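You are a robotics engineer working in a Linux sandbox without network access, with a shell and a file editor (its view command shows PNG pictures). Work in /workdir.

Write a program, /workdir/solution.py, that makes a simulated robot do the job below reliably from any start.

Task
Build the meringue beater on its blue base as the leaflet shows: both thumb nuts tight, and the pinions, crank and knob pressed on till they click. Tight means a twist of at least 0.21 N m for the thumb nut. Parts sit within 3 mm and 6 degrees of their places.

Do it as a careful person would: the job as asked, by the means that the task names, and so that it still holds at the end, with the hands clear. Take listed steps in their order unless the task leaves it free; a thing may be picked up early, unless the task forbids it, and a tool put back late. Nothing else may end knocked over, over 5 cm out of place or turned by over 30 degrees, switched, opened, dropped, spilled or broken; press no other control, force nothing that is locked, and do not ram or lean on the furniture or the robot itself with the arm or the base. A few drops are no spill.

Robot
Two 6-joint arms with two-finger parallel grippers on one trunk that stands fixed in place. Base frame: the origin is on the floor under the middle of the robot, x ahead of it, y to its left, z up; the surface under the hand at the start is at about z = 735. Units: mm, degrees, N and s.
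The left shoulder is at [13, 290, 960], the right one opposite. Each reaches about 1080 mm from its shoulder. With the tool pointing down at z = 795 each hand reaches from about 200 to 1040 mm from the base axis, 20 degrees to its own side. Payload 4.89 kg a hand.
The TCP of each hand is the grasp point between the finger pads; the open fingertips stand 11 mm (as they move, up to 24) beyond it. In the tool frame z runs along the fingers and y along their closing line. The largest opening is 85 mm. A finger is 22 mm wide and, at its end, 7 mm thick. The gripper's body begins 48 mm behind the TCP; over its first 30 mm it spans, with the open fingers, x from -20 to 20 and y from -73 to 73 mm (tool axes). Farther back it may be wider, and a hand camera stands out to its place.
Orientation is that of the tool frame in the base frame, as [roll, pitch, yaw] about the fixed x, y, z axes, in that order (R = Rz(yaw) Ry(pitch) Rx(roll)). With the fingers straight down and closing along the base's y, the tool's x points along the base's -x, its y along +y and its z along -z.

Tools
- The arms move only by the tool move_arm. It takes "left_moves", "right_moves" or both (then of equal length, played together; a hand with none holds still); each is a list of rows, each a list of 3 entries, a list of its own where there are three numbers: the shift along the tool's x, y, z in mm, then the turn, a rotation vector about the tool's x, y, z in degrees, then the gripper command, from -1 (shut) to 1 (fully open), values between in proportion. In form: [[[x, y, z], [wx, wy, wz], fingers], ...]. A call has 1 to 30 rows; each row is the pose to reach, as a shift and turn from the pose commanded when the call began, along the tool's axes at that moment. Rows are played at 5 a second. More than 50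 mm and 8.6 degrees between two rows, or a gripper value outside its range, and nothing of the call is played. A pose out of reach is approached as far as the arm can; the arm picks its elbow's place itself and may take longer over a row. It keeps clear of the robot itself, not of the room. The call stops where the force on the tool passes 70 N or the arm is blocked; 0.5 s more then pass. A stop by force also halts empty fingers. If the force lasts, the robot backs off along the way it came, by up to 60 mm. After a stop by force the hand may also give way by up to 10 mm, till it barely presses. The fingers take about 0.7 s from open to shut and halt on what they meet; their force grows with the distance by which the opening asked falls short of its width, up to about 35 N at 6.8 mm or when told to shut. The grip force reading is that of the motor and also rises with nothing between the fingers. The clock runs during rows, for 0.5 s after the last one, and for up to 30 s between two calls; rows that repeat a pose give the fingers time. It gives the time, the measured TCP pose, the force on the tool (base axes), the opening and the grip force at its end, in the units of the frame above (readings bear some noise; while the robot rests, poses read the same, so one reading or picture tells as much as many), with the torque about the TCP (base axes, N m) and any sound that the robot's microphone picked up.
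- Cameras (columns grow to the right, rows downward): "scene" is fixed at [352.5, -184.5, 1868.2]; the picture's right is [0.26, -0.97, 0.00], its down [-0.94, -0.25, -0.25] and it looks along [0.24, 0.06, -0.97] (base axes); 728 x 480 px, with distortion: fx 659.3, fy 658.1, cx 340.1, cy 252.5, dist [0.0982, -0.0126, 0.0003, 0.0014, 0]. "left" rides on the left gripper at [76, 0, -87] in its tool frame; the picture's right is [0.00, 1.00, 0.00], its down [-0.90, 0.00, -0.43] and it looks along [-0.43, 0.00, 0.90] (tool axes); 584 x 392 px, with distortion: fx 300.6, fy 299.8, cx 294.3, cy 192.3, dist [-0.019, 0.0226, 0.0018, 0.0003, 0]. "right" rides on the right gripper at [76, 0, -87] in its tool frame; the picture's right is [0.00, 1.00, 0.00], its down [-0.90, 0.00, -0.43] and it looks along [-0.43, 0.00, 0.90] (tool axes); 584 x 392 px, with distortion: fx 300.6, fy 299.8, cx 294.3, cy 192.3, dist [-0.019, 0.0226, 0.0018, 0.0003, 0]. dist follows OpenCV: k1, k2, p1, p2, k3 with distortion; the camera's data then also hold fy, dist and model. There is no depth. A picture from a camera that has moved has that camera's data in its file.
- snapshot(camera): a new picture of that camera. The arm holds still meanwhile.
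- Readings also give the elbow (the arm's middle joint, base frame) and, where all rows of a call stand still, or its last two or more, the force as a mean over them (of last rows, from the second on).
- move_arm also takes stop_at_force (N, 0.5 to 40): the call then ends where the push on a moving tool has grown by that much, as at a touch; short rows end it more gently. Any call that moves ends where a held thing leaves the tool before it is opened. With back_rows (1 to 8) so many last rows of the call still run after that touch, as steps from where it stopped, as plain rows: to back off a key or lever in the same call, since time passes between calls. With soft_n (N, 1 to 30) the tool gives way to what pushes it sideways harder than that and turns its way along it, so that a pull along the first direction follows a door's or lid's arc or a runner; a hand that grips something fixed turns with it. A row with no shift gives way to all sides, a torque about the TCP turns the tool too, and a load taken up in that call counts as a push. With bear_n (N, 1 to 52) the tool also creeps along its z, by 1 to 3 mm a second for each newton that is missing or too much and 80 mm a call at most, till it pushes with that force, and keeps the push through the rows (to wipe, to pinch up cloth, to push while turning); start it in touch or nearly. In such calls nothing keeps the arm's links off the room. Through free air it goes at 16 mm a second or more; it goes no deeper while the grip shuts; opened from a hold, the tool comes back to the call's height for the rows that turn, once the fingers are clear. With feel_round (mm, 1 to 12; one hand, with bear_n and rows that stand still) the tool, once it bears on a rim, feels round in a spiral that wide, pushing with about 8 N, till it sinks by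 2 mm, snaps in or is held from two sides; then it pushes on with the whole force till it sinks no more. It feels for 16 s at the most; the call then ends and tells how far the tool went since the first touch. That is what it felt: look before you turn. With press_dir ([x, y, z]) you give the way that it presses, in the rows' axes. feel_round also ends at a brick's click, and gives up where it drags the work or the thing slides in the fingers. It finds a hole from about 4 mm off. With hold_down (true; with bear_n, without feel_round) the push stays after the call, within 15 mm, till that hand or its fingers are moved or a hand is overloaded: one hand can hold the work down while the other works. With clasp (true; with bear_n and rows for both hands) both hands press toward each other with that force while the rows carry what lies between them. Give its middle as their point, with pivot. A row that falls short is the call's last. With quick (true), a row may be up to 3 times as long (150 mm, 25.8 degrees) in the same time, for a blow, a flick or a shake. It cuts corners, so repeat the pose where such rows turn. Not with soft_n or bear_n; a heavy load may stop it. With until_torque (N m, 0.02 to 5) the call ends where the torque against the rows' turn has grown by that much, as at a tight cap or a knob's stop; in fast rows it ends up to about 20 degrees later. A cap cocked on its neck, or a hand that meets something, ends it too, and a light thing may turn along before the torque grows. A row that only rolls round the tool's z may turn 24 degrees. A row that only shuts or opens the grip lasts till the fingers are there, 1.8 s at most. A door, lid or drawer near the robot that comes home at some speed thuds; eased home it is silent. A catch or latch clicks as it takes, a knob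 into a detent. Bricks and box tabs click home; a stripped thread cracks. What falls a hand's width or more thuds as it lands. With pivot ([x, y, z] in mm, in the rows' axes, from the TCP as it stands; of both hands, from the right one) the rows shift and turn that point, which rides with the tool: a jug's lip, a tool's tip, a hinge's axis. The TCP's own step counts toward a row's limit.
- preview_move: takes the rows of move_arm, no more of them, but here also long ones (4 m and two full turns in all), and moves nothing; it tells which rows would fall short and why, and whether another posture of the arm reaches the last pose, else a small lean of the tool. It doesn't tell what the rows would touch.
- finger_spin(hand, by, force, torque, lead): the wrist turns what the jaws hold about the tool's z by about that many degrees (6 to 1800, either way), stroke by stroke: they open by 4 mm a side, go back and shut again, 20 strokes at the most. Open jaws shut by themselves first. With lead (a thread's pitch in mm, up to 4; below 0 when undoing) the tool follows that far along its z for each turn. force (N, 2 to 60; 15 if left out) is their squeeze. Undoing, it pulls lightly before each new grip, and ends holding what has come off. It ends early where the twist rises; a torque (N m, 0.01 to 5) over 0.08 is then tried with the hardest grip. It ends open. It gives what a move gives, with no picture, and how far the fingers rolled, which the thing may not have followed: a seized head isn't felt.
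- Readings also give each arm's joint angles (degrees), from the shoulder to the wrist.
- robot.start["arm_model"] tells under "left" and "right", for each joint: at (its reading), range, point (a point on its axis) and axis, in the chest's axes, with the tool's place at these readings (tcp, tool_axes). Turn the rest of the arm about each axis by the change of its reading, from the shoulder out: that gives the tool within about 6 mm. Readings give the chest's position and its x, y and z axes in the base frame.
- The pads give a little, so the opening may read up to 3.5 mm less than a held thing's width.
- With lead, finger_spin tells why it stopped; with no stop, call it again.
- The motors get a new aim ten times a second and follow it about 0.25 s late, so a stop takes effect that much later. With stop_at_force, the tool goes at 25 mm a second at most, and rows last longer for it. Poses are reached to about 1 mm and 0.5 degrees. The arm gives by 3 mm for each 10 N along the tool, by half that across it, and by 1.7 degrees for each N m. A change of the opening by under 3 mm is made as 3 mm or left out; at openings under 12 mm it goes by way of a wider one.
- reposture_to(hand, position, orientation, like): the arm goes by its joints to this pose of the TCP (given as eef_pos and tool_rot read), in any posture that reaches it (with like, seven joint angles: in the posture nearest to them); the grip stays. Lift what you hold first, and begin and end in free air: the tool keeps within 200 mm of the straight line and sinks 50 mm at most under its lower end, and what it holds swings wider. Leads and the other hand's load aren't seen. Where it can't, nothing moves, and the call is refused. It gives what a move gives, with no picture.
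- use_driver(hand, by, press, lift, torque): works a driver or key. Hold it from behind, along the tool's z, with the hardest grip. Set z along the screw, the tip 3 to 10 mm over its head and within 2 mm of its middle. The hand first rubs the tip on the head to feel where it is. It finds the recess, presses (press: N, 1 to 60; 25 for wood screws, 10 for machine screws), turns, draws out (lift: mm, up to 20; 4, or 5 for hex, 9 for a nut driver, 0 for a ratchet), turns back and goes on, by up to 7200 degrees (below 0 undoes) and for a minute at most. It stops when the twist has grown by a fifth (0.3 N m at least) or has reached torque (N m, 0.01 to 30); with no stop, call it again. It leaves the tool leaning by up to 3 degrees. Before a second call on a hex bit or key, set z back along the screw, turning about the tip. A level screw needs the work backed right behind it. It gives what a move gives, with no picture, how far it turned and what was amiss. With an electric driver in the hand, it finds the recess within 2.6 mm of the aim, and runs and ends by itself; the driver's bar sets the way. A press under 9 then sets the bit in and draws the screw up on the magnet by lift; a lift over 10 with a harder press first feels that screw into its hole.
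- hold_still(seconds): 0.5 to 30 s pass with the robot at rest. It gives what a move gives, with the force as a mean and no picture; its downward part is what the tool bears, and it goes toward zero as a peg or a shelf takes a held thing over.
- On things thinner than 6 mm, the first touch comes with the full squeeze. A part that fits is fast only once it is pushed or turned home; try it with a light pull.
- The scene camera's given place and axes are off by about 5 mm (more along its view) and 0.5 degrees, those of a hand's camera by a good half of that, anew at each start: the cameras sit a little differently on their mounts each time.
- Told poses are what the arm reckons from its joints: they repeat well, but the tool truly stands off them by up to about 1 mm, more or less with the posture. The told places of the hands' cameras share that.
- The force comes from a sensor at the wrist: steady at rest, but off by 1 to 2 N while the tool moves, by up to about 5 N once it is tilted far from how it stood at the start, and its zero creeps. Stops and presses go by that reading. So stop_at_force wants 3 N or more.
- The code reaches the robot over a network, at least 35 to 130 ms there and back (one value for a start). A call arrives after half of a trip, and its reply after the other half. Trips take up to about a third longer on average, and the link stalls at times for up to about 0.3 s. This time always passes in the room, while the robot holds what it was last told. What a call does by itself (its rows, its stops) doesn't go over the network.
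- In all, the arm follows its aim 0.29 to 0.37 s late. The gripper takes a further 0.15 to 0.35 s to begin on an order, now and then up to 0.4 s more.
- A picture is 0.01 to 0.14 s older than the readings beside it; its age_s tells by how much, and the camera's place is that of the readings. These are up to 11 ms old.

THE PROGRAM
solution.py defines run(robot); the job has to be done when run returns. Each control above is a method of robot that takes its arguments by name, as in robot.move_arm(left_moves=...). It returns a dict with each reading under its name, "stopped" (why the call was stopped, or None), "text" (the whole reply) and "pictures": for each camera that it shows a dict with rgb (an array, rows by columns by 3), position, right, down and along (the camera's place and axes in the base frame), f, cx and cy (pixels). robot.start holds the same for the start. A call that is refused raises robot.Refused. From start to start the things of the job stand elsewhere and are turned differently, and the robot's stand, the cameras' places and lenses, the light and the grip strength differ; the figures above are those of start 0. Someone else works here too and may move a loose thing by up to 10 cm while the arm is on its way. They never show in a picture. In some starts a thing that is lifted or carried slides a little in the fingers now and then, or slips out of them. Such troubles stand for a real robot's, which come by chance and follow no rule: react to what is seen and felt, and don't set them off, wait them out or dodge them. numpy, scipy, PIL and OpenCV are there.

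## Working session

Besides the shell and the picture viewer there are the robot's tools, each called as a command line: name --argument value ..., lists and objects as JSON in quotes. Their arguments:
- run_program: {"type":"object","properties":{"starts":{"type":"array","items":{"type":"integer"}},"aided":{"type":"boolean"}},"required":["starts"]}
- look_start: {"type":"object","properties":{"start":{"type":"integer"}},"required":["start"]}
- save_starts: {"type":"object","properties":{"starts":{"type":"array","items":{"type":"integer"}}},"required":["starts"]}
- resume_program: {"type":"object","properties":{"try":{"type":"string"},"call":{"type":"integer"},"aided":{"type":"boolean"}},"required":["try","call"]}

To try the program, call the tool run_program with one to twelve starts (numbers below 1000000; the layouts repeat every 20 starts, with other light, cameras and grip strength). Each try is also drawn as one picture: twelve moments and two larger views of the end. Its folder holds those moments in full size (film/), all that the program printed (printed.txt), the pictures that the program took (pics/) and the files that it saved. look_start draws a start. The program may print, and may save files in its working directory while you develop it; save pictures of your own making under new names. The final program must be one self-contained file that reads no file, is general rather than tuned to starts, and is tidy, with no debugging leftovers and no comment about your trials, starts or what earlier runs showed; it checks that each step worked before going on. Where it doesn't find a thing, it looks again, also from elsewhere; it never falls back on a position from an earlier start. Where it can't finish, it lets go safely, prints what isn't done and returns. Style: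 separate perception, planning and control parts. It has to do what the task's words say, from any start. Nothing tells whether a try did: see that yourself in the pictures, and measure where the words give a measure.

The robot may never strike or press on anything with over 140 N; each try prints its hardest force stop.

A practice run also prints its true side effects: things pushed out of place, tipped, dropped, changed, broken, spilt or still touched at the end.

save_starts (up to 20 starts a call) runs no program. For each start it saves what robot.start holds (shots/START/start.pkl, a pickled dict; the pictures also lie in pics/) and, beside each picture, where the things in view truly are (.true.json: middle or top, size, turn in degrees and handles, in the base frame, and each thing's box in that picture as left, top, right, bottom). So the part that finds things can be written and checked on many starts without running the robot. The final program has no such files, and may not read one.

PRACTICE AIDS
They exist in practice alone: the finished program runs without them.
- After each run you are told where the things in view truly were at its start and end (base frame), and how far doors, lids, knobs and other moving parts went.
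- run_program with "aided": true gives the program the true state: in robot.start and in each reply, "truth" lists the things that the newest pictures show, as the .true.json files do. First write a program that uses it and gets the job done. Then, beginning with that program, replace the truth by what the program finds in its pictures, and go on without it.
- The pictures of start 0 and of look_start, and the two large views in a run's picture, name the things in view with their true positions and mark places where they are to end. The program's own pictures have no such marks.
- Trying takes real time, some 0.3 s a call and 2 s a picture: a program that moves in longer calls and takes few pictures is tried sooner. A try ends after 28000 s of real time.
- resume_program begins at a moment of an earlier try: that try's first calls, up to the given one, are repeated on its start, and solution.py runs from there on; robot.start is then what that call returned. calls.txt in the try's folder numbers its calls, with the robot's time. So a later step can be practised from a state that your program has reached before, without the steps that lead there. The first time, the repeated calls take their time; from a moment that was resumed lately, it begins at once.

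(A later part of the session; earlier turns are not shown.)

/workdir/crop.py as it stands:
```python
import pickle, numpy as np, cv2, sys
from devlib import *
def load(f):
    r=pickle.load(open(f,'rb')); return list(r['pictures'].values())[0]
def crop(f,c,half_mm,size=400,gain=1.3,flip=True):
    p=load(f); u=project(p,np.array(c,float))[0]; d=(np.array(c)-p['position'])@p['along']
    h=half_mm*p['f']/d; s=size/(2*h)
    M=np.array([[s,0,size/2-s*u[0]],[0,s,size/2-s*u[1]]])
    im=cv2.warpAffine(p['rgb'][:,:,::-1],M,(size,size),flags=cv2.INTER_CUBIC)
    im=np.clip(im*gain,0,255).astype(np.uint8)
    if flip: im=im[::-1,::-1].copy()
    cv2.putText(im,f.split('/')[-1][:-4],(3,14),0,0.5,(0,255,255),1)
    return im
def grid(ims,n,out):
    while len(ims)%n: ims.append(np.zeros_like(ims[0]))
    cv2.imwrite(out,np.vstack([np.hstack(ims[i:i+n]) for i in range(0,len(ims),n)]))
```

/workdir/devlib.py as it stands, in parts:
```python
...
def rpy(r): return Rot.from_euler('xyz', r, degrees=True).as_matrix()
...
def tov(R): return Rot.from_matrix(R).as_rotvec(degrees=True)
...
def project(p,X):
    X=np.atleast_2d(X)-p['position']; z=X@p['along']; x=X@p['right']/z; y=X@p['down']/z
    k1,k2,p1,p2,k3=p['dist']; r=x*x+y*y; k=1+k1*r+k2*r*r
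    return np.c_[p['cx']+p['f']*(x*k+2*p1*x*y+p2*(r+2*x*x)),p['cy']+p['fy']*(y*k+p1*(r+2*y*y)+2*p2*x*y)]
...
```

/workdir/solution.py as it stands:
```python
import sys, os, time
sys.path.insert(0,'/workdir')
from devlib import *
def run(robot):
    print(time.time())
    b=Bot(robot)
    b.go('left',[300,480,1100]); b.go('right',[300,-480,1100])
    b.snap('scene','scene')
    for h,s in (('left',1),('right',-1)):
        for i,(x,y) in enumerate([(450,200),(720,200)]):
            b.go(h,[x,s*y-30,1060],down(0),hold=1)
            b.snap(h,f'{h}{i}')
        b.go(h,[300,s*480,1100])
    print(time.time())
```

run_program --starts '[0,1,2,3,4,5,6,7,8,9,10,11]' --aided true

```text
start 0: the program ran to its end; ended at 21 s after 13 calls; force stops 0; side effects: none; picture: runs/004_start0/film.png
truly, at the start (base frame, mm): beater base middle [681.0, -56.0, 829.0], turned -89.0 degrees; beater jar middle [477.0, 150.0, 791.0], turned 88.0 degrees; jar seal middle [720.0, 150.0, 741.0], turned -96.0 degrees; gear deck middle [731.0, -307.0, 752.0], turned -93.0 degrees; beater whisk middle [577.0, 204.0, 752.0], turned -123.0 degrees; beater whisk middle [784.0, 182.0, 805.0], turned -165.0 degrees; red drive gear middle [525.0, -447.0, 763.0], turned 151.0 degrees; gear bridge middle [615.0, -305.0, 754.0], turned -90.0 degrees; brass pinion middle [578.0, 68.0, 743.0], turned 165.0 degrees; brass pinion middle [565.0, -131.0, 743.0], turned 48.0 degrees; thumb nut middle [572.0, 159.0, 743.0], turned -10.0 degrees; thumb nut middle [521.0, -8.0, 743.0], turned 145.0 degrees; beater crank middle [410.0, -201.0, 744.0], turned 50.0 degrees; wooden crank knob middle [816.0, 394.0, 746.0], turned -92.0 degrees; whisk rack middle [685.0, 305.0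, 800.0], turned -90.0 degrees; leaflet middle [922.0, -40.0, 868.0], turned -90.0 degrees
truly, at the end (base frame, mm): beater base middle [681.0, -56.0, 829.0], turned -89.0 degrees; beater jar middle [477.0, 150.0, 791.0], turned 88.0 degrees; jar seal middle [720.0, 150.0, 741.0], turned -96.0 degrees; gear deck middle [731.0, -307.0, 752.0], turned -93.0 degrees; beater whisk middle [577.0, 204.0, 752.0], turned -123.0 degrees; beater whisk middle [784.0, 182.0, 805.0], turned -165.0 degrees; red drive gear middle [525.0, -447.0, 763.0], turned 151.0 degrees; gear bridge middle [615.0, -305.0, 754.0], turned -90.0 degrees; brass pinion middle [578.0, 68.0, 743.0], turned 165.0 degrees; brass pinion middle [565.0, -131.0, 743.0], turned 48.0 degrees; thumb nut middle [572.0, 159.0, 743.0], turned -10.0 degrees; thumb nut middle [521.0, -8.0, 743.0], turned 145.0 degrees; beater crank middle [410.0, -201.0, 744.0], turned 50.0 degrees; wooden crank knob middle [816.0, 394.0, 746.0], turned -92.0 degrees
1798858797.6877341
1798858817.7094426

start 1: the program ran to its end; ended at 22 s after 13 calls; force stops 0; side effects: none; picture: runs/004_start1/film.png
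truly, at the start (base frame, mm): beater base middle [760.0, -109.0, 829.0], turned -90.0 degrees; beater jar middle [588.0, 114.0, 791.0], turned 51.0 degrees; jar seal middle [673.0, 345.0, 741.0], turned 0.0 degrees; gear deck middle [845.0, -336.0, 752.0], turned -87.0 degrees; beater whisk middle [901.0, 261.0, 805.0], turned 164.0 degrees; beater whisk middle [721.0, 367.0, 753.0], turned -66.0 degrees; red drive gear middle [556.0, -163.0, 763.0], turned -175.0 degrees; gear bridge middle [731.0, -340.0, 754.0], turned -90.0 degrees; brass pinion middle [655.0, -335.0, 743.0], turned 164.0 degrees; brass pinion middle [548.0, -66.0, 743.0], turned -99.0 degrees; thumb nut middle [872.0, -55.0, 743.0], turned 76.0 degrees; thumb nut middle [561.0, -284.0, 743.0], turned 29.0 degrees; beater crank middle [487.0, -275.0, 744.0], turned -76.0 degrees; wooden crank knob middle [840.0, 58.0, 746.0], turned 135.0 degrees; gear block middle [637.0, -275.0, 744.0], turned -90.0 degrees; bridge rest middle [725.0, -340.0, 743.0], turned -90.0 degrees
truly, at the end (base frame, mm): beater base middle [760.0, -109.0, 829.0], turned -90.0 degrees; beater jar middle [588.0, 114.0, 791.0], turned 51.0 degrees; jar seal middle [673.0, 345.0, 741.0], turned 0.0 degrees; gear deck middle [845.0, -336.0, 752.0], turned -87.0 degrees; beater whisk middle [901.0, 261.0, 805.0], turned 164.0 degrees; beater whisk middle [721.0, 367.0, 753.0], turned -66.0 degrees; red drive gear middle [556.0, -163.0, 763.0], turned -175.0 degrees; gear bridge middle [731.0, -340.0, 754.0], turned -90.0 degrees; brass pinion middle [655.0, -335.0, 743.0], turned 164.0 degrees; brass pinion middle [548.0, -66.0, 743.0], turned -99.0 degrees; thumb nut middle [872.0, -55.0, 743.0], turned 76.0 degrees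; thumb nut middle [561.0, -284.0, 743.0], turned 29.0 degrees; beater crank middle [487.0, -275.0, 744.0], turned -76.0 degrees; wooden crank knob middle [840.0, 58.0, 746.0], turned 135.0 degrees
1798858812.0042691
1798858832.774984

start 2: the program ran to its end; ended at 22 s after 13 calls; force stops 0; side effects: none; picture: runs/004_start2/film.png
truly, at the start (base frame, mm): beater base middle [823.0, -26.0, 829.0], turned -89.0 degrees; beater jar middle [716.0, 166.0, 791.0], turned -84.0 degrees; jar seal middle [887.0, 164.0, 741.0], turned -93.0 degrees; gear deck middle [890.0, -285.0, 752.0], turned -90.0 degrees; beater whisk middle [923.0, 236.0, 805.0], turned -117.0 degrees; beater whisk middle [733.0, 262.0, 805.0], turned -87.0 degrees; red drive gear middle [607.0, -424.0, 763.0], turned 162.0 degrees; gear bridge middle [774.0, -271.0, 754.0], turned -78.0 degrees; brass pinion middle [555.0, 74.0, 743.0], turned -98.0 degrees; brass pinion middle [710.0, 67.0, 743.0], turned 72.0 degrees; thumb nut middle [616.0, 8.0, 743.0], turned 83.0 degrees; thumb nut middle [694.0, -82.0, 743.0], turned 106.0 degrees; beater crank middle [594.0, -49.0, 744.0], turned -158.0 degrees; wooden crank knob middle [497.0, 185.0, 746.0], turned -154.0 degrees; whisk rack middle [835.0, 305.0, 800.0], turned -90.0 degrees; gear block middle [687.0, -225.0, 744.0], turned -90.0 degrees
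truly, at the end (base frame, mm): beater base middle [823.0, -26.0, 829.0], turned -89.0 degrees; beater jar middle [716.0, 166.0, 791.0], turned -84.0 degrees; jar seal middle [887.0, 164.0, 741.0], turned -93.0 degrees; gear deck middle [890.0, -285.0, 752.0], turned -90.0 degrees; beater whisk middle [923.0, 236.0, 805.0], turned -117.0 degrees; beater whisk middle [733.0, 262.0, 805.0], turned -87.0 degrees; red drive gear middle [607.0, -424.0, 763.0], turned 162.0 degrees; gear bridge middle [774.0, -271.0, 754.0], turned -78.0 degrees; brass pinion middle [555.0, 74.0, 743.0], turned -98.0 degrees; brass pinion middle [710.0, 67.0, 743.0], turned 72.0 degrees; thumb nut middle [616.0, 8.0, 743.0], turned 83.0 degrees; thumb nut middle [694.0, -82.0, 743.0], turned 106.0 degrees; beater crank middle [594.0, -49.0, 744.0], turned -158.0 degrees; wooden crank knob middle [497.0, 185.0, 746.0], turned -154.0 degrees
1798858828.7617555
1798858849.4631257

start 3: the program ran to its end; ended at 22 s after 13 calls; force stops 0; side effects: none; picture: runs/004_start3/film.png
truly, at the start (base frame, mm): beater base middle [679.0, -57.0, 829.0], turned -90.0 degrees; beater jar middle [547.0, 397.0, 791.0], turned 25.0 degrees; jar seal middle [693.0, 143.0, 741.0], turned -105.0 degrees; gear deck middle [739.0, -307.0, 752.0], turned -95.0 degrees; beater whisk middle [771.0, 184.0, 805.0], turned -127.0 degrees; beater whisk middle [785.0, 18.0, 805.0], turned 3.0 degrees; red drive gear middle [451.0, -176.0, 763.0], turned 151.0 degrees; gear bridge middle [631.0, -290.0, 754.0], turned -90.0 degrees; brass pinion middle [451.0, -100.0, 743.0], turned 104.0 degrees; brass pinion middle [498.0, 190.0, 743.0], turned -110.0 degrees; thumb nut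 middle [555.0, -359.0, 743.0], turned 159.0 degrees; thumb nut middle [543.0, -20.0, 743.0], turned 30.0 degrees; beater crank middle [453.0, -278.0, 744.0], turned 41.0 degrees; wooden crank knob middle [328.0, 49.0, 746.0], turned 116.0 degrees; bridge rest middle [625.0, -290.0, 743.0], turned -90.0 degrees; gear block middle [537.0, -225.0, 744.0], turned -90.0 degrees
truly, at the end (base frame, mm): beater base middle [679.0, -57.0, 829.0], turned -90.0 degrees; beater jar middle [547.0, 397.0, 791.0], turned 25.0 degrees; jar seal middle [693.0, 143.0, 741.0], turned -105.0 degrees; gear deck middle [739.0, -307.0, 752.0], turned -95.0 degrees; beater whisk middle [771.0, 184.0, 805.0], turned -127.0 degrees; beater whisk middle [785.0, 18.0, 805.0], turned 3.0 degrees; red drive gear middle [451.0, -176.0, 763.0], turned 151.0 degrees; gear bridge middle [631.0, -290.0, 754.0], turned -90.0 degrees; brass pinion middle [451.0, -100.0, 743.0], turned 104.0 degrees; brass pinion middle [498.0, 190.0, 743.0], turned -110.0 degrees; thumb nut middle [555.0, -359.0, 743.0], turned 159.0 degrees; thumb nut middle [543.0, -20.0, 743.0], turned 30.0 degrees; beater crank middle [453.0, -278.0, 744.0], turned 41.0 degrees; wooden crank knob middle [328.0, 49.0, 746.0], turned 116.0 degrees
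1798858797.3283885
1798858818.2449563

start 4: the program ran to its end; ended at 22 s after 13 calls; force stops 0; side effects: none; picture: runs/004_start4/film.png
truly, at the start (base frame, mm): beater base middle [700.0, -33.0, 829.0], turned -91.0 degrees; beater jar middle [513.0, 371.0, 791.0], turned 79.0 degrees; jar seal middle [679.0, 190.0, 741.0], turned -88.0 degrees; gear deck middle [737.0, -310.0, 752.0], turned -85.0 degrees; beater whisk middle [490.0, 217.0, 805.0], turned 7.0 degrees; beater whisk middle [695.0, 372.0, 805.0], turned -41.0 degrees; red drive gear middle [447.0, -35.0, 763.0], turned 51.0 degrees; gear bridge middle [615.0, -298.0, 754.0], turned -84.0 degrees; brass pinion middle [461.0, -156.0, 743.0], turned 165.0 degrees; brass pinion middle [531.0, 143.0, 743.0], turned -9.0 degrees; thumb nut middle [420.0, -211.0, 743.0], turned -52.0 degrees; thumb nut middle [462.0, -336.0, 743.0], turned 21.0 degrees; beater crank middle [570.0, -51.0, 744.0], turned 33.0 degrees; wooden crank knob middle [568.0, 23.0, 746.0], turned -5.0 degrees; bridge rest middle [610.0, -299.0, 743.0], turned -84.0 degrees; gear block middle [537.0, -225.0, 744.0], turned -90.0 degrees
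truly, at the end (base frame, mm): beater base middle [700.0, -33.0, 829.0], turned -91.0 degrees; beater jar middle [513.0, 371.0, 791.0], turned 79.0 degrees; jar seal middle [679.0, 190.0, 741.0], turned -88.0 degrees; gear deck middle [737.0, -310.0, 752.0], turned -85.0 degrees; beater whisk middle [490.0, 217.0, 805.0], turned 7.0 degrees; beater whisk middle [695.0, 372.0, 805.0], turned -41.0 degrees; red drive gear middle [447.0, -35.0, 763.0], turned 51.0 degrees; gear bridge middle [615.0, -298.0, 754.0], turned -84.0 degrees; brass pinion middle [461.0, -156.0, 743.0], turned 165.0 degrees; brass pinion middle [531.0, 143.0, 743.0], turned -9.0 degrees; thumb nut middle [420.0, -211.0, 743.0], turned -52.0 degrees; thumb nut middle [462.0, -336.0, 743.0], turned 21.0 degrees; beater crank middle [570.0, -51.0, 744.0], turned 33.0 degrees; wooden crank knob middle [568.0, 23.0, 746.0], turned -5.0 degrees
1798858796.70176
1798858817.3070426

start 5: the program ran to its end; ended at 20 s after 13 calls; force stops 0; side effects: none; picture: runs/004_start5/film.png
truly, at the start (base frame, mm): beater base middle [806.0, -86.0, 829.0], turned -83.0 degrees; beater jar middle [647.0, 317.0, 791.0], turned 111.0 degrees; jar seal middle [835.0, 111.0, 741.0], turned -99.0 degrees; gear deck middle [888.0, -359.0, 752.0], turned -84.0 degrees; beater whisk middle [710.0, 170.0, 805.0], turned -161.0 degrees; beater whisk middle [878.0, 35.0, 759.0], turned 52.0 degrees; red drive gear middle [516.0, -167.0, 763.0], turned 131.0 degrees; gear bridge middle [781.0, -340.0, 754.0], turned -90.0 degrees; brass pinion middle [694.0, -72.0, 743.0], turned -25.0 degrees; brass pinion middle [607.0, -138.0, 743.0], turned 130.0 degrees; thumb nut middle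 [648.0, -388.0, 743.0], turned 168.0 degrees; thumb nut middle [580.0, -39.0, 743.0], turned 38.0 degrees; beater crank middle [575.0, -287.0, 744.0], turned 88.0 degrees; wooden crank knob middle [670.0, 92.0, 746.0], turned 74.0 degrees; whisk rack middle [835.0, 255.0, 800.0], turned -90.0 degrees; bridge rest middle [775.0, -340.0, 743.0], turned -90.0 degrees
truly, at the end (base frame, mm): beater base middle [806.0, -86.0, 829.0], turned -83.0 degrees; beater jar middle [647.0, 317.0, 791.0], turned 111.0 degrees; jar seal middle [835.0, 111.0, 741.0], turned -99.0 degrees; gear deck middle [888.0, -359.0, 752.0], turned -84.0 degrees; beater whisk middle [710.0, 170.0, 805.0], turned -161.0 degrees; beater whisk middle [878.0, 35.0, 759.0], turned 52.0 degrees; red drive gear middle [516.0, -167.0, 763.0], turned 131.0 degrees; gear bridge middle [781.0, -340.0, 754.0], turned -90.0 degrees; brass pinion middle [694.0, -72.0, 743.0], turned -25.0 degrees; brass pinion middle [607.0, -138.0, 743.0], turned 130.0 degrees; thumb nut middle [648.0, -388.0, 743.0], turned 168.0 degrees; thumb nut middle [580.0, -39.0, 743.0], turned 38.0 degrees; beater crank middle [575.0, -287.0, 744.0], turned 88.0 degrees; wooden crank knob middle [670.0, 92.0, 746.0], turned 74.0 degrees
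1798858797.283317
1798858816.2649727

start 6: the program ran to its end; ended at 23 s after 13 calls; force stops 0; side effects: none; picture: runs/004_start6/film.png
truly, at the start (base frame, mm): beater base middle [768.0, -48.0, 829.0], turned -144.0 degrees; beater jar middle [700.0, 138.0, 791.0], turned -90.0 degrees; jar seal middle [840.0, 151.0, 741.0], turned -96.0 degrees; gear deck middle [840.0, -285.0, 752.0], turned -90.0 degrees; beater whisk middle [697.0, 286.0, 805.0], turned -106.0 degrees; beater whisk middle [708.0, 385.0, 805.0], turned 117.0 degrees; red drive gear middle [519.0, -230.0, 763.0], turned 137.0 degrees; gear bridge middle [731.0, -290.0, 754.0], turned -90.0 degrees; brass pinion middle [583.0, -94.0, 743.0], turned -179.0 degrees; brass pinion middle [637.0, 294.0, 743.0], turned 56.0 degrees; thumb nut middle [512.0, -93.0, 743.0], turned -149.0 degrees; thumb nut middle [529.0, 17.0, 743.0], turned 1.0 degrees; beater crank middle [571.0, -355.0, 744.0], turned 76.0 degrees; wooden crank knob middle [551.0, 180.0, 746.0], turned -138.0 degrees; bridge rest middle [725.0, -290.0, 743.0], turned -90.0 degrees; gear block middle [637.0, -225.0, 744.0], turned -90.0 degrees
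truly, at the end (base frame, mm): beater base middle [768.0, -48.0, 829.0], turned -144.0 degrees; beater jar middle [700.0, 138.0, 791.0], turned -90.0 degrees; jar seal middle [840.0, 151.0, 741.0], turned -96.0 degrees; gear deck middle [840.0, -285.0, 752.0], turned -90.0 degrees; beater whisk middle [697.0, 286.0, 805.0], turned -106.0 degrees; beater whisk middle [708.0, 385.0, 805.0], turned 117.0 degrees; red drive gear middle [519.0, -230.0, 763.0], turned 137.0 degrees; gear bridge middle [731.0, -290.0, 754.0], turned -90.0 degrees; brass pinion middle [583.0, -94.0, 743.0], turned -179.0 degrees; brass pinion middle [637.0, 294.0, 743.0], turned 56.0 degrees; thumb nut middle [512.0, -93.0, 743.0], turned -149.0 degrees; thumb nut middle [529.0, 17.0, 743.0], turned 1.0 degrees; beater crank middle [571.0, -355.0, 744.0], turned 76.0 degrees; wooden crank knob middle [551.0, 180.0, 746.0], turned -138.0 degrees
1798858829.022368
1798858849.5091574

start 7: the program ran to its end; ended at 22 s after 13 calls; force stops 0; side effects: none; picture: runs/004_start7/film.png
truly, at the start (base frame, mm): beater base middle [762.0, -101.0, 829.0], turned 170.0 degrees; beater jar middle [454.0, 202.0, 791.0], turned 58.0 degrees; jar seal middle [763.0, 97.0, 741.0], turned -6.0 degrees; gear deck middle [836.0, -299.0, 752.0], turned -86.0 degrees; beater whisk middle [805.0, 375.0, 805.0], turned -165.0 degrees; beater whisk middle [598.0, 8.0, 805.0], turned 146.0 degrees; red drive gear middle [598.0, -400.0, 763.0], turned -153.0 degrees; gear bridge middle [707.0, -349.0, 754.0], turned -88.0 degrees; brass pinion middle [686.0, 195.0, 743.0], turned 157.0 degrees; brass pinion middle [534.0, -252.0, 743.0], turned -104.0 degrees; thumb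 nut middle [551.0, -173.0, 743.0], turned -75.0 degrees; thumb nut middle [555.0, -121.0, 743.0], turned -63.0 degrees; beater crank middle [603.0, -188.0, 744.0], turned -87.0 degrees; wooden crank knob middle [617.0, 277.0, 746.0], turned 68.0 degrees; whisk rack middle [785.0, 255.0, 800.0], turned -90.0 degrees; gear block middle [637.0, -275.0, 744.0], turned -90.0 degrees
truly, at the end (base frame, mm): beater base middle [762.0, -101.0, 829.0], turned 170.0 degrees; beater jar middle [454.0, 202.0, 791.0], turned 58.0 degrees; jar seal middle [763.0, 97.0, 741.0], turned -6.0 degrees; gear deck middle [836.0, -299.0, 752.0], turned -86.0 degrees; beater whisk middle [805.0, 375.0, 805.0], turned -165.0 degrees; beater whisk middle [598.0, 8.0, 805.0], turned 146.0 degrees; red drive gear middle [598.0, -400.0, 763.0], turned -153.0 degrees; gear bridge middle [707.0, -349.0, 754.0], turned -88.0 degrees; brass pinion middle [686.0, 195.0, 743.0], turned 157.0 degrees; brass pinion middle [534.0, -252.0, 743.0], turned -104.0 degrees; thumb nut middle [551.0, -173.0, 743.0], turned -75.0 degrees; thumb nut middle [555.0, -121.0, 743.0], turned -63.0 degrees; beater crank middle [603.0, -188.0, 744.0], turned -87.0 degrees; wooden crank knob middle [617.0, 277.0, 746.0], turned 68.0 degrees
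1798858829.5999103
1798858849.6180198

start 8: the program ran to its end; ended at 21 s after 13 calls; force stops 0; side effects: none; picture: runs/004_start8/film.png
truly, at the start (base frame, mm): beater base middle [820.0, -95.0, 829.0], turned -92.0 degrees; beater jar middle [546.0, 107.0, 791.0], turned 22.0 degrees; jar seal middle [873.0, 111.0, 741.0], turned -91.0 degrees; gear deck middle [890.0, -335.0, 752.0], turned -90.0 degrees; beater whisk middle [877.0, 112.0, 805.0], turned 58.0 degrees; beater whisk middle [769.0, 57.0, 805.0], turned 30.0 degrees; red drive gear middle [613.0, -120.0, 763.0], turned -94.0 degrees; gear bridge middle [778.0, -359.0, 754.0], turned -87.0 degrees; brass pinion middle [741.0, 127.0, 743.0], turned -106.0 degrees; brass pinion middle [928.0, -198.0, 743.0], turned -66.0 degrees; thumb nut middle [622.0, 8.0, 743.0], turned -78.0 degrees; thumb nut middle [695.0, -353.0, 743.0], turned -87.0 degrees; beater crank middle [550.0, -404.0, 744.0], turned 9.0 degrees; wooden crank knob middle [928.0, -47.0, 746.0], turned 8.0 degrees; bridge rest middle [773.0, -359.0, 743.0], turned -87.0 degrees; gear block middle [687.0, -275.0, 744.0], turned -90.0 degrees
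truly, at the end (base frame, mm): beater base middle [820.0, -95.0, 829.0], turned -92.0 degrees; beater jar middle [546.0, 107.0, 791.0], turned 22.0 degrees; jar seal middle [873.0, 111.0, 741.0], turned -91.0 degrees; gear deck middle [890.0, -335.0, 752.0], turned -90.0 degrees; beater whisk middle [877.0, 112.0, 805.0], turned 58.0 degrees; beater whisk middle [769.0, 57.0, 805.0], turned 30.0 degrees; red drive gear middle [613.0, -120.0, 763.0], turned -94.0 degrees; gear bridge middle [778.0, -359.0, 754.0], turned -87.0 degrees; brass pinion middle [741.0, 127.0, 743.0], turned -106.0 degrees; brass pinion middle [928.0, -198.0, 743.0], turned -66.0 degrees; thumb nut middle [622.0, 8.0, 743.0], turned -78.0 degrees; thumb nut middle [695.0, -353.0, 743.0], turned -87.0 degrees; beater crank middle [550.0, -404.0, 744.0], turned 9.0 degrees; wooden crank knob middle [928.0, -47.0, 746.0], turned 8.0 degrees
1798858813.00711
1798858833.1254318

start 9: the program ran to its end; ended at 22 s after 13 calls; force stops 0; side effects: none; picture: runs/004_start9/film.png
truly, at the start (base frame, mm): beater base middle [811.0, -37.0, 829.0], turned -80.0 degrees; beater jar middle [523.0, 72.0, 791.0], turned 25.0 degrees; jar seal middle [754.0, 163.0, 741.0], turned -91.0 degrees; gear deck middle [836.0, -302.0, 752.0], turned 85.0 degrees; beater whisk middle [681.0, 56.0, 805.0], turned 113.0 degrees; beater whisk middle [607.0, 338.0, 805.0], turned 139.0 degrees; red drive gear middle [641.0, -146.0, 763.0], turned 88.0 degrees; gear bridge middle [715.0, -299.0, 754.0], turned -89.0 degrees; brass pinion middle [649.0, 38.0, 743.0], turned 136.0 degrees; brass pinion middle [593.0, -41.0, 743.0], turned 153.0 degrees; thumb nut middle [552.0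, -199.0, 743.0], turned -2.0 degrees; thumb nut middle [493.0, -146.0, 743.0], turned 168.0 degrees; beater crank middle [619.0, -359.0, 744.0], turned -32.0 degrees; wooden crank knob middle [450.0, 207.0, 746.0], turned 44.0 degrees; whisk rack middle [785.0, 305.0, 800.0], turned -90.0 degrees; gear block middle [637.0, -225.0, 744.0], turned -90.0 degrees
truly, at the end (base frame, mm): beater base middle [811.0, -37.0, 829.0], turned -80.0 degrees; beater jar middle [523.0, 72.0, 791.0], turned 25.0 degrees; jar seal middle [754.0, 163.0, 741.0], turned -91.0 degrees; gear deck middle [836.0, -302.0, 752.0], turned 85.0 degrees; beater whisk middle [681.0, 56.0, 805.0], turned 113.0 degrees; beater whisk middle [607.0, 338.0, 805.0], turned 139.0 degrees; red drive gear middle [641.0, -146.0, 763.0], turned 88.0 degrees; gear bridge middle [715.0, -299.0, 754.0], turned -89.0 degrees; brass pinion middle [649.0, 38.0, 743.0], turned 136.0 degrees; brass pinion middle [593.0, -41.0, 743.0], turned 153.0 degrees; thumb nut middle [552.0, -199.0, 743.0], turned -2.0 degrees; thumb nut middle [493.0, -146.0, 743.0], turned 168.0 degrees; beater crank middle [619.0, -359.0, 744.0], turned -32.0 degrees; wooden crank knob middle [450.0, 207.0, 746.0], turned 44.0 degrees
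1798858827.5346563
1798858847.621256

start 10: the program ran to its end; ended at 21 s after 13 calls; force stops 0; side effects: none; picture: runs/004_start10/film.png
truly, at the start (base frame, mm): beater base middle [654.0, -58.0, 829.0], turned -91.0 degrees; beater jar middle [575.0, 158.0, 791.0], turned -88.0 degrees; jar seal middle [745.0, 157.0, 741.0], turned -97.0 degrees; gear deck middle [738.0, -290.0, 752.0], turned -86.0 degrees; beater whisk middle [763.0, 336.0, 805.0], turned -19.0 degrees; beater whisk middle [817.0, 218.0, 805.0], turned 123.0 degrees; red drive gear middle [429.0, -380.0, 763.0], turned -58.0 degrees; gear bridge middle [623.0, -293.0, 754.0], turned -90.0 degrees; brass pinion middle [771.0, 18.0, 743.0], turned -7.0 degrees; brass pinion middle [551.0, -9.0, 743.0], turned -47.0 degrees; thumb nut middle [416.0, 202.0, 743.0], turned -32.0 degrees; thumb nut middle [421.0, -203.0, 743.0], turned 62.0 degrees; beater crank middle [502.0, -339.0, 744.0], turned -85.0 degrees; wooden crank knob middle [532.0, -145.0, 746.0], turned -107.0 degrees; whisk rack middle [685.0, 305.0, 800.0], turned -90.0 degrees; gear block middle [537.0, -225.0, 744.0], turned -90.0 degrees
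truly, at the end (base frame, mm): beater base middle [654.0, -58.0, 829.0], turned -91.0 degrees; beater jar middle [575.0, 158.0, 791.0], turned -88.0 degrees; jar seal middle [745.0, 157.0, 741.0], turned -97.0 degrees; gear deck middle [738.0, -290.0, 752.0], turned -86.0 degrees; beater whisk middle [763.0, 336.0, 805.0], turned -19.0 degrees; beater whisk middle [817.0, 218.0, 805.0], turned 123.0 degrees; red drive gear middle [429.0, -380.0, 763.0], turned -58.0 degrees; gear bridge middle [623.0, -293.0, 754.0], turned -90.0 degrees; brass pinion middle [771.0, 18.0, 743.0], turned -7.0 degrees; brass pinion middle [551.0, -9.0, 743.0], turned -47.0 degrees; thumb nut middle [416.0, 202.0, 743.0], turned -32.0 degrees; thumb nut middle [421.0, -203.0, 743.0], turned 62.0 degrees; beater crank middle [502.0, -339.0, 744.0], turned -85.0 degrees; wooden crank knob middle [532.0, -145.0, 746.0], turned -107.0 degrees
1798858813.5478263
1798858833.7397676

start 11: the program ran to its end; ended at 22 s after 13 calls; force stops 0; side effects: none; picture: runs/004_start11/film.png
truly, at the start (base frame, mm): beater base middle [878.0, -99.0, 829.0], turned -87.0 degrees; beater jar middle [635.0, -132.0, 791.0], turned -174.0 degrees; jar seal middle [942.0, 101.0, 741.0], turned -171.0 degrees; gear deck middle [942.0, -329.0, 752.0], turned -97.0 degrees; beater whisk middle [787.0, 216.0, 753.0], turned 112.0 degrees; beater whisk middle [798.0, 286.0, 805.0], turned -138.0 degrees; red drive gear middle [637.0, -1.0, 763.0], turned -57.0 degrees; gear bridge middle [831.0, -340.0, 754.0], turned -90.0 degrees; brass pinion middle [639.0, 148.0, 743.0], turned 159.0 degrees; brass pinion middle [993.0, -144.0, 743.0], turned -116.0 degrees;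 thumb nut middle [763.0, 92.0, 743.0], turned -98.0 degrees; thumb nut middle [690.0, 87.0, 743.0], turned 24.0 degrees; beater crank middle [724.0, -364.0, 744.0], turned -45.0 degrees; wooden crank knob middle [843.0, 61.0, 746.0], turned -91.0 degrees; gear block middle [737.0, -275.0, 744.0], turned -90.0 degrees; bridge rest middle [825.0, -340.0, 743.0], turned -90.0 degrees
truly, at the end (base frame, mm): beater base middle [878.0, -99.0, 829.0], turned -87.0 degrees; beater jar middle [635.0, -132.0, 791.0], turned -174.0 degrees; jar seal middle [942.0, 101.0, 741.0], turned -171.0 degrees; gear deck middle [942.0, -329.0, 752.0], turned -97.0 degrees; beater whisk middle [787.0, 216.0, 753.0], turned 112.0 degrees; beater whisk middle [798.0, 286.0, 805.0], turned -138.0 degrees; red drive gear middle [637.0, -1.0, 763.0], turned -57.0 degrees; gear bridge middle [831.0, -340.0, 754.0], turned -90.0 degrees; brass pinion middle [639.0, 148.0, 743.0], turned 159.0 degrees; brass pinion middle [993.0, -144.0, 743.0], turned -116.0 degrees; thumb nut middle [763.0, 92.0, 743.0], turned -98.0 degrees; thumb nut middle [690.0, 87.0, 743.0], turned 24.0 degrees; beater crank middle [724.0, -364.0, 744.0], turned -45.0 degrees; wooden crank knob middle [843.0, 61.0, 746.0], turned -91.0 degrees
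1798858813.1408284
1798858834.1619759
```

```bash
ls /workdir/runs
```

```text
002_start0
003_start0
004_start0
004_start1
004_start10
004_start11
004_start2
004_start3
004_start4
004_start5
004_start6
004_start7
004_start8
004_start9
```

```bash
cd /workdir
cat > ortho_dev.py <<'EOF'
from crop import *
def ortho(p,x0=280,x1=1120,y0=-700,y1=600,s=1.5,z=735):
    xs=np.arange(x1,x0,-s); ys=np.arange(y1,y0,-s)
    X,Y=np.meshgrid(xs,ys,indexing='ij')
    P=np.c_[X.ravel(),Y.ravel(),np.full(X.size,z)]
    u=project(p,P).astype(np.float32); u[((P-p['position'])@p['along'])<1]=-9
    return cv2.remap(p['rgb'][:,:,::-1],u[:,0].reshape(X.shape),u[:,1].reshape(X.shape),cv2.INTER_CUBIC)
EOF
python3 -c "
from ortho_dev import *
ims=[ortho(load(f'runs/004_start{i}/scene.pkl')) for i in (1,7,8,10,11,5)]
grid(ims,2,'tmp/a.png')
ims=[load(f'runs/004_start{i}/{n}.pkl')['rgb'][::-1,::-1,::-1] for i in (1,8,11) for n in ('left0','left1','right1')]
grid(ims,3,'tmp/b.png')
"
```

```text
(no output)
```

View /workdir/tmp/a.png

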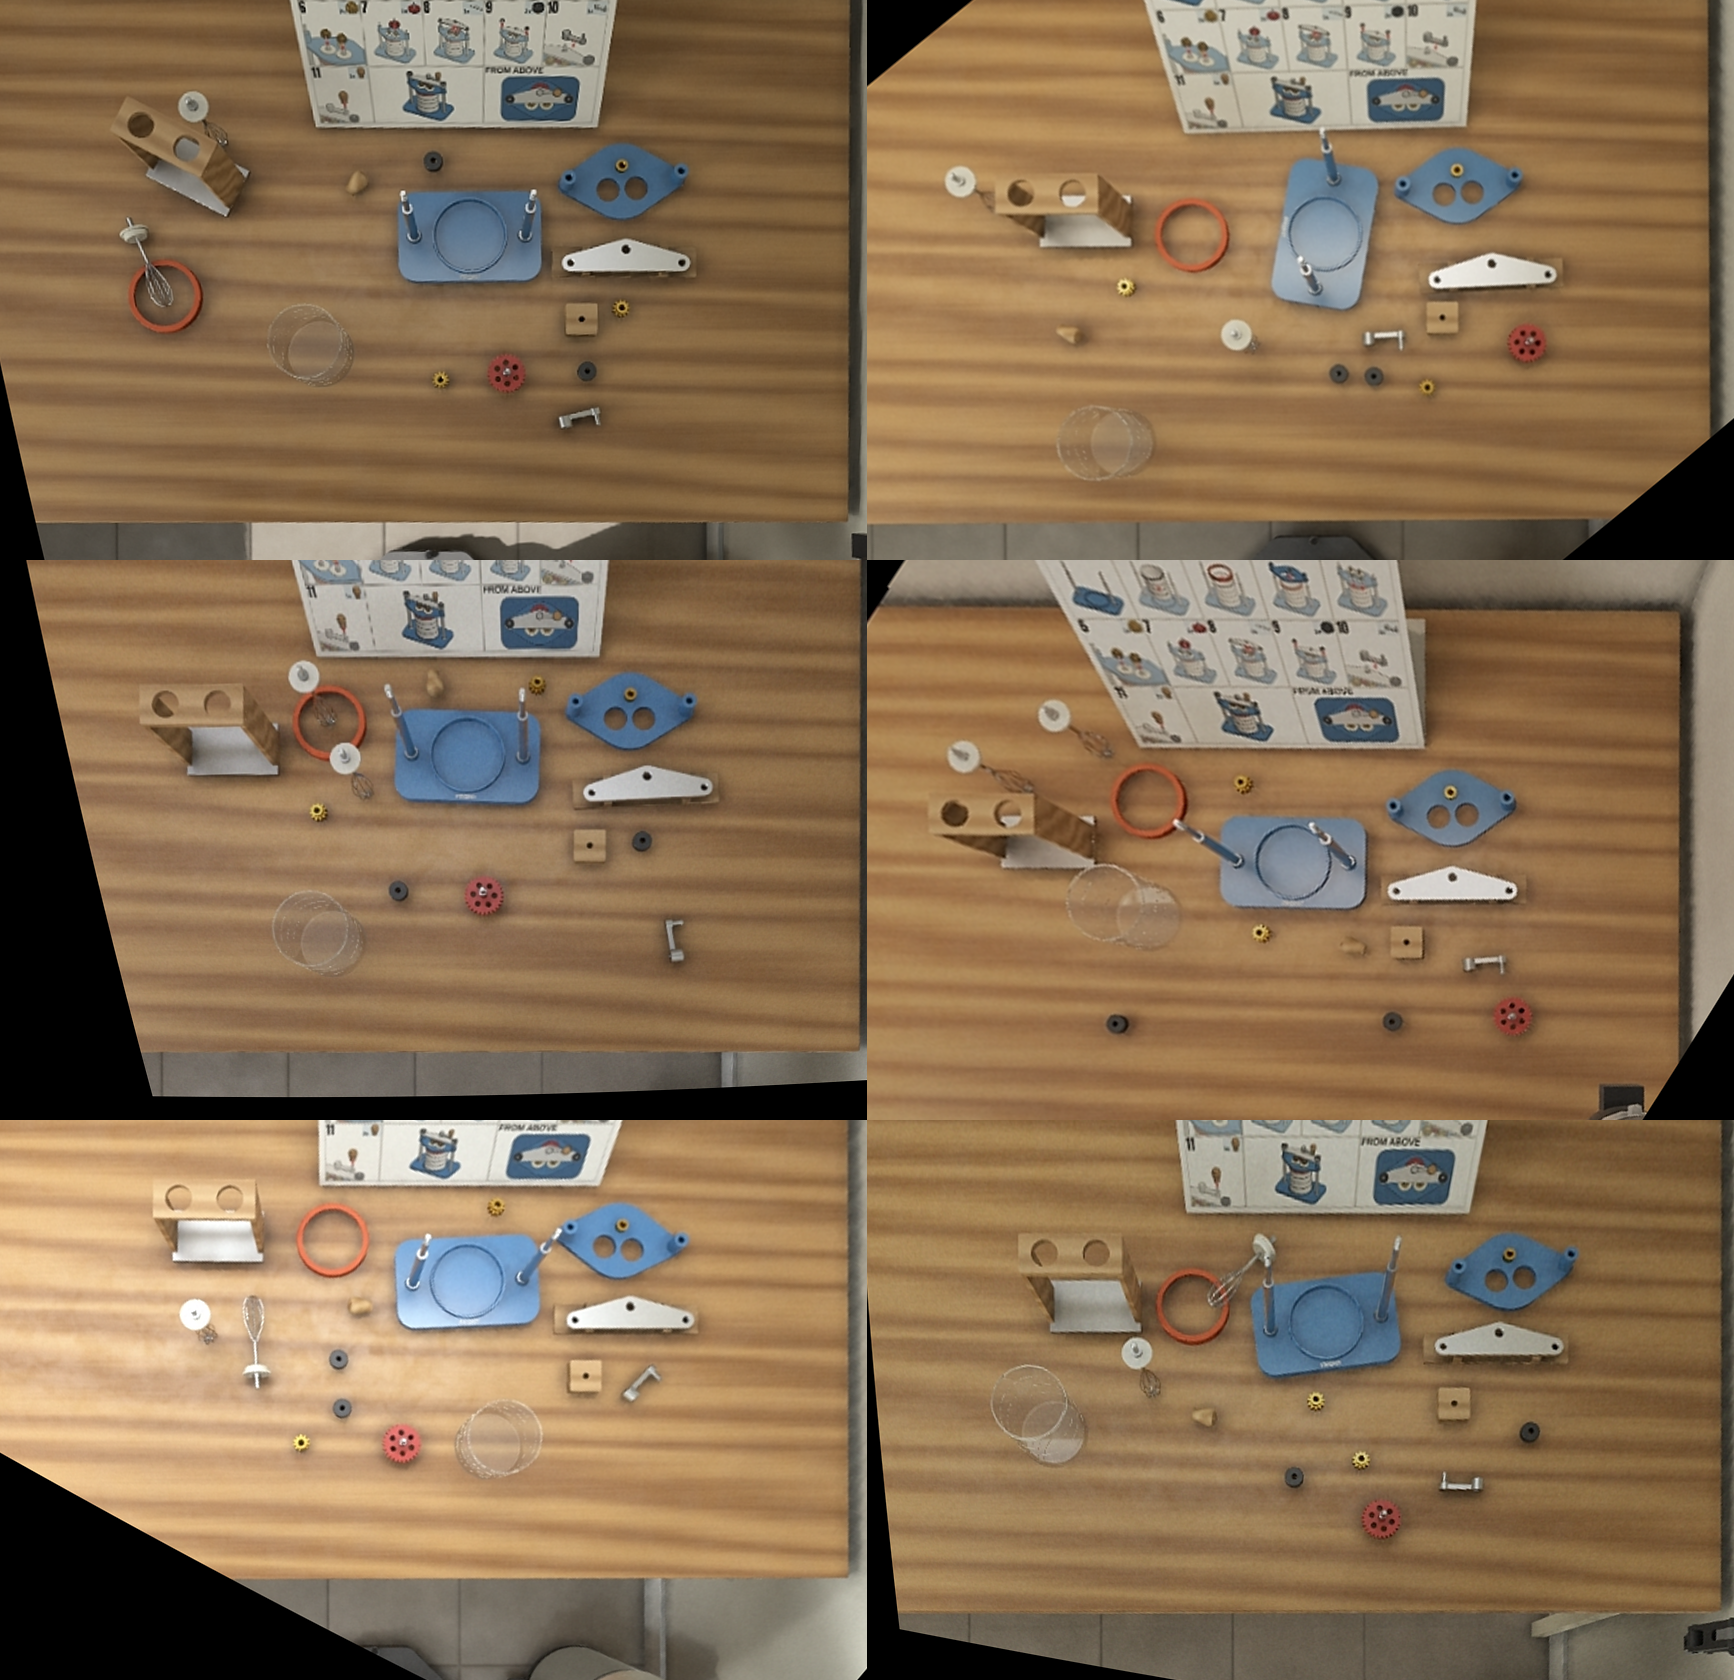

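View /workdir/tmp/b.png

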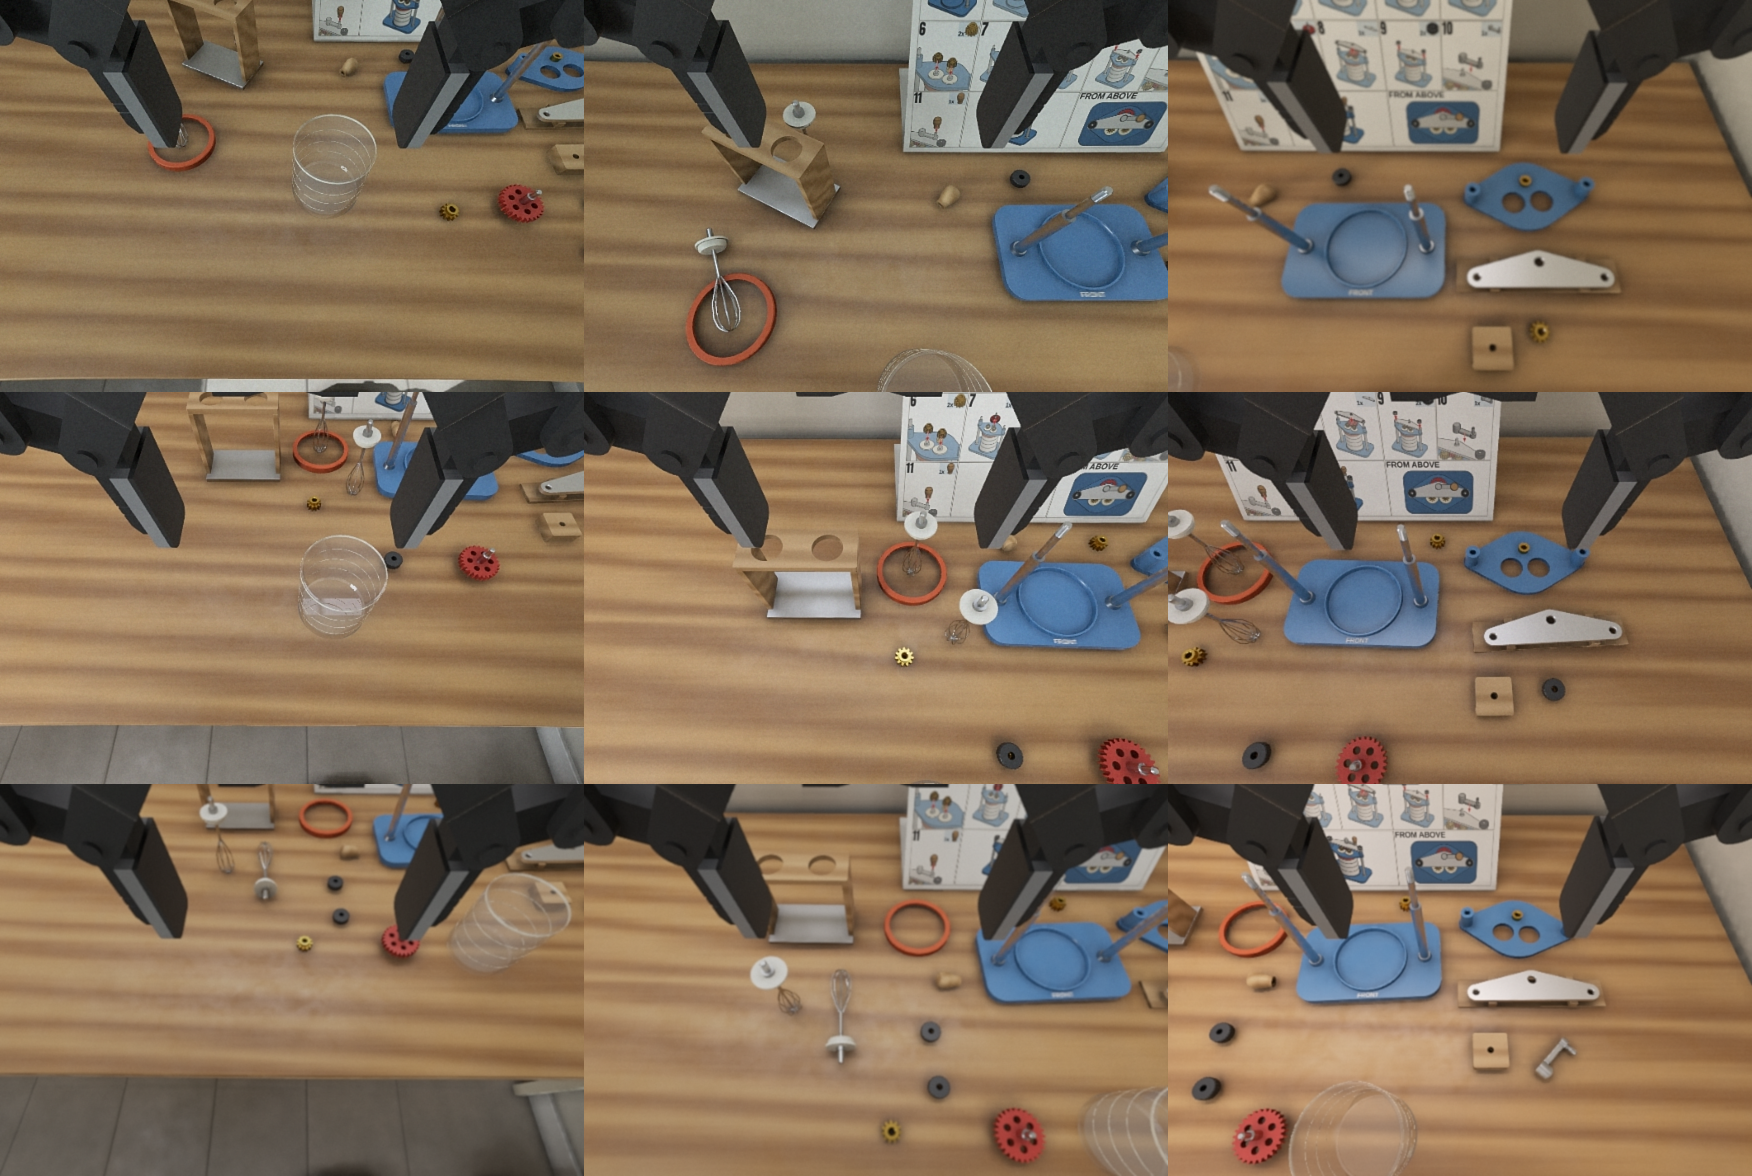

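```bash
cd /workdir
python3 -c "
import pickle,glob,numpy as np
from devlib import *
np.set_printoptions(precision=2,suppress=True)
for f in sorted(glob.glob('runs/003_start0/*.pkl'))[::3]+sorted(glob.glob('runs/004_start[12]/[lr]*.pkl')):
    r=pickle.load(open(f,'rb')); h,p=list(r['pictures'].items())[0]; s=r['state']
    R=rpy(s[h+'_tool_rot']); t=np.array(s[h+'_eef_pos'])
    C=R.T@np.c_[p['right'],p['down'],p['along']]
    print(f[5:],h,R.T@(p['position']-t),tov(C),p['dist'],p['cx'],p['cy'],s[h+'_width'])
"
```

```text
003_start0/base_side.pkl right [ 74.88   0.77 -85.28] [-20.02 -20.05  88.44] [-0.02  0.02  0.    0.    0.  ] 294.3 192.3 85.2
003_start0/bridge_0.pkl right [ 75.06   0.67 -85.02] [-20.03 -19.97  88.44] [-0.02  0.02  0.    0.    0.  ] 294.3 192.3 85.2
003_start0/crank_0.pkl right [ 74.71   0.6  -85.14] [-20.   -19.96  88.42] [-0.02  0.02  0.    0.    0.  ] 294.3 192.3 85.2
003_start0/crank_top.pkl right [ 75.15   0.67 -85.33] [-20.04 -19.93  88.38] [-0.02  0.02  0.    0.    0.  ] 294.3 192.3 85.2
003_start0/gear_0.pkl right [ 75.02   0.85 -85.34] [-20.02 -20.    88.46] [-0.02  0.02  0.    0.    0.  ] 294.3 192.3 85.2
003_start0/jar_side.pkl left [ 75.9   -0.14 -86.1 ] [-20.06 -20.01  88.43] [-0.02  0.02  0.    0.    0.  ] 294.3 192.3 85.2
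003_start0/knob_top.pkl left [ 75.75   0.09 -86.53] [-20.07 -19.92  88.38] [-0.02  0.02  0.    0.    0.  ] 294.3 192.3 85.2
003_start0/pinion_-10.pkl right [ 75.     0.64 -85.19] [-20.03 -19.92  88.42] [-0.02  0.02  0.    0.    0.  ] 294.3 192.3 85.2
003_start0/seal_top.pkl left [ 76.    0.1 -86.1] [-20.05 -19.97  88.42] [-0.02  0.02  0.    0.    0.  ] 294.3 192.3 85.2
004_start1/left0.pkl left [ 75.5   0.1 -86.3] [-19.99 -19.97  88.47] [-0.02  0.02  0.    0.    0.  ] 294.3 192.3 85.3
004_start1/left1.pkl left [ 75.95  -0.1  -86.67] [-20.04 -20.09  88.45] [-0.02  0.02  0.    0.    0.  ] 294.3 192.3 85.3
004_start1/right0.pkl right [ 75.1    0.43 -85.1 ] [-19.97 -20.    88.53] [-0.02  0.02  0.    0.    0.  ] 294.3 192.3 85.3
004_start1/right1.pkl right [ 75.05   0.3  -85.57] [-20.03 -20.06  88.44] [-0.02  0.02  0.    0.    0.  ] 294.3 192.3 85.3
004_start2/left0.pkl left [ 75.7   -0.05 -86.4 ] [-19.91 -20.02  88.43] [-0.02  0.02  0.    0.    0.  ] 294.3 192.3 85.1
004_start2/left1.pkl left [ 75.9   0.2 -86.2] [-19.96 -19.93  88.46] [-0.02  0.02  0.    0.    0.  ] 294.3 192.3 85.1
004_start2/right0.pkl right [ 74.7    0.45 -85.4 ] [-20.02 -19.88  88.49] [-0.02  0.02  0.    0.    0.  ] 294.3 192.3 85.1
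004_start2/right1.pkl right [ 75.45   0.6  -85.27] [-20.03 -20.02  88.43] [-0.02  0.02  0.    0.    0.  ] 294.3 192.3 85.1
```

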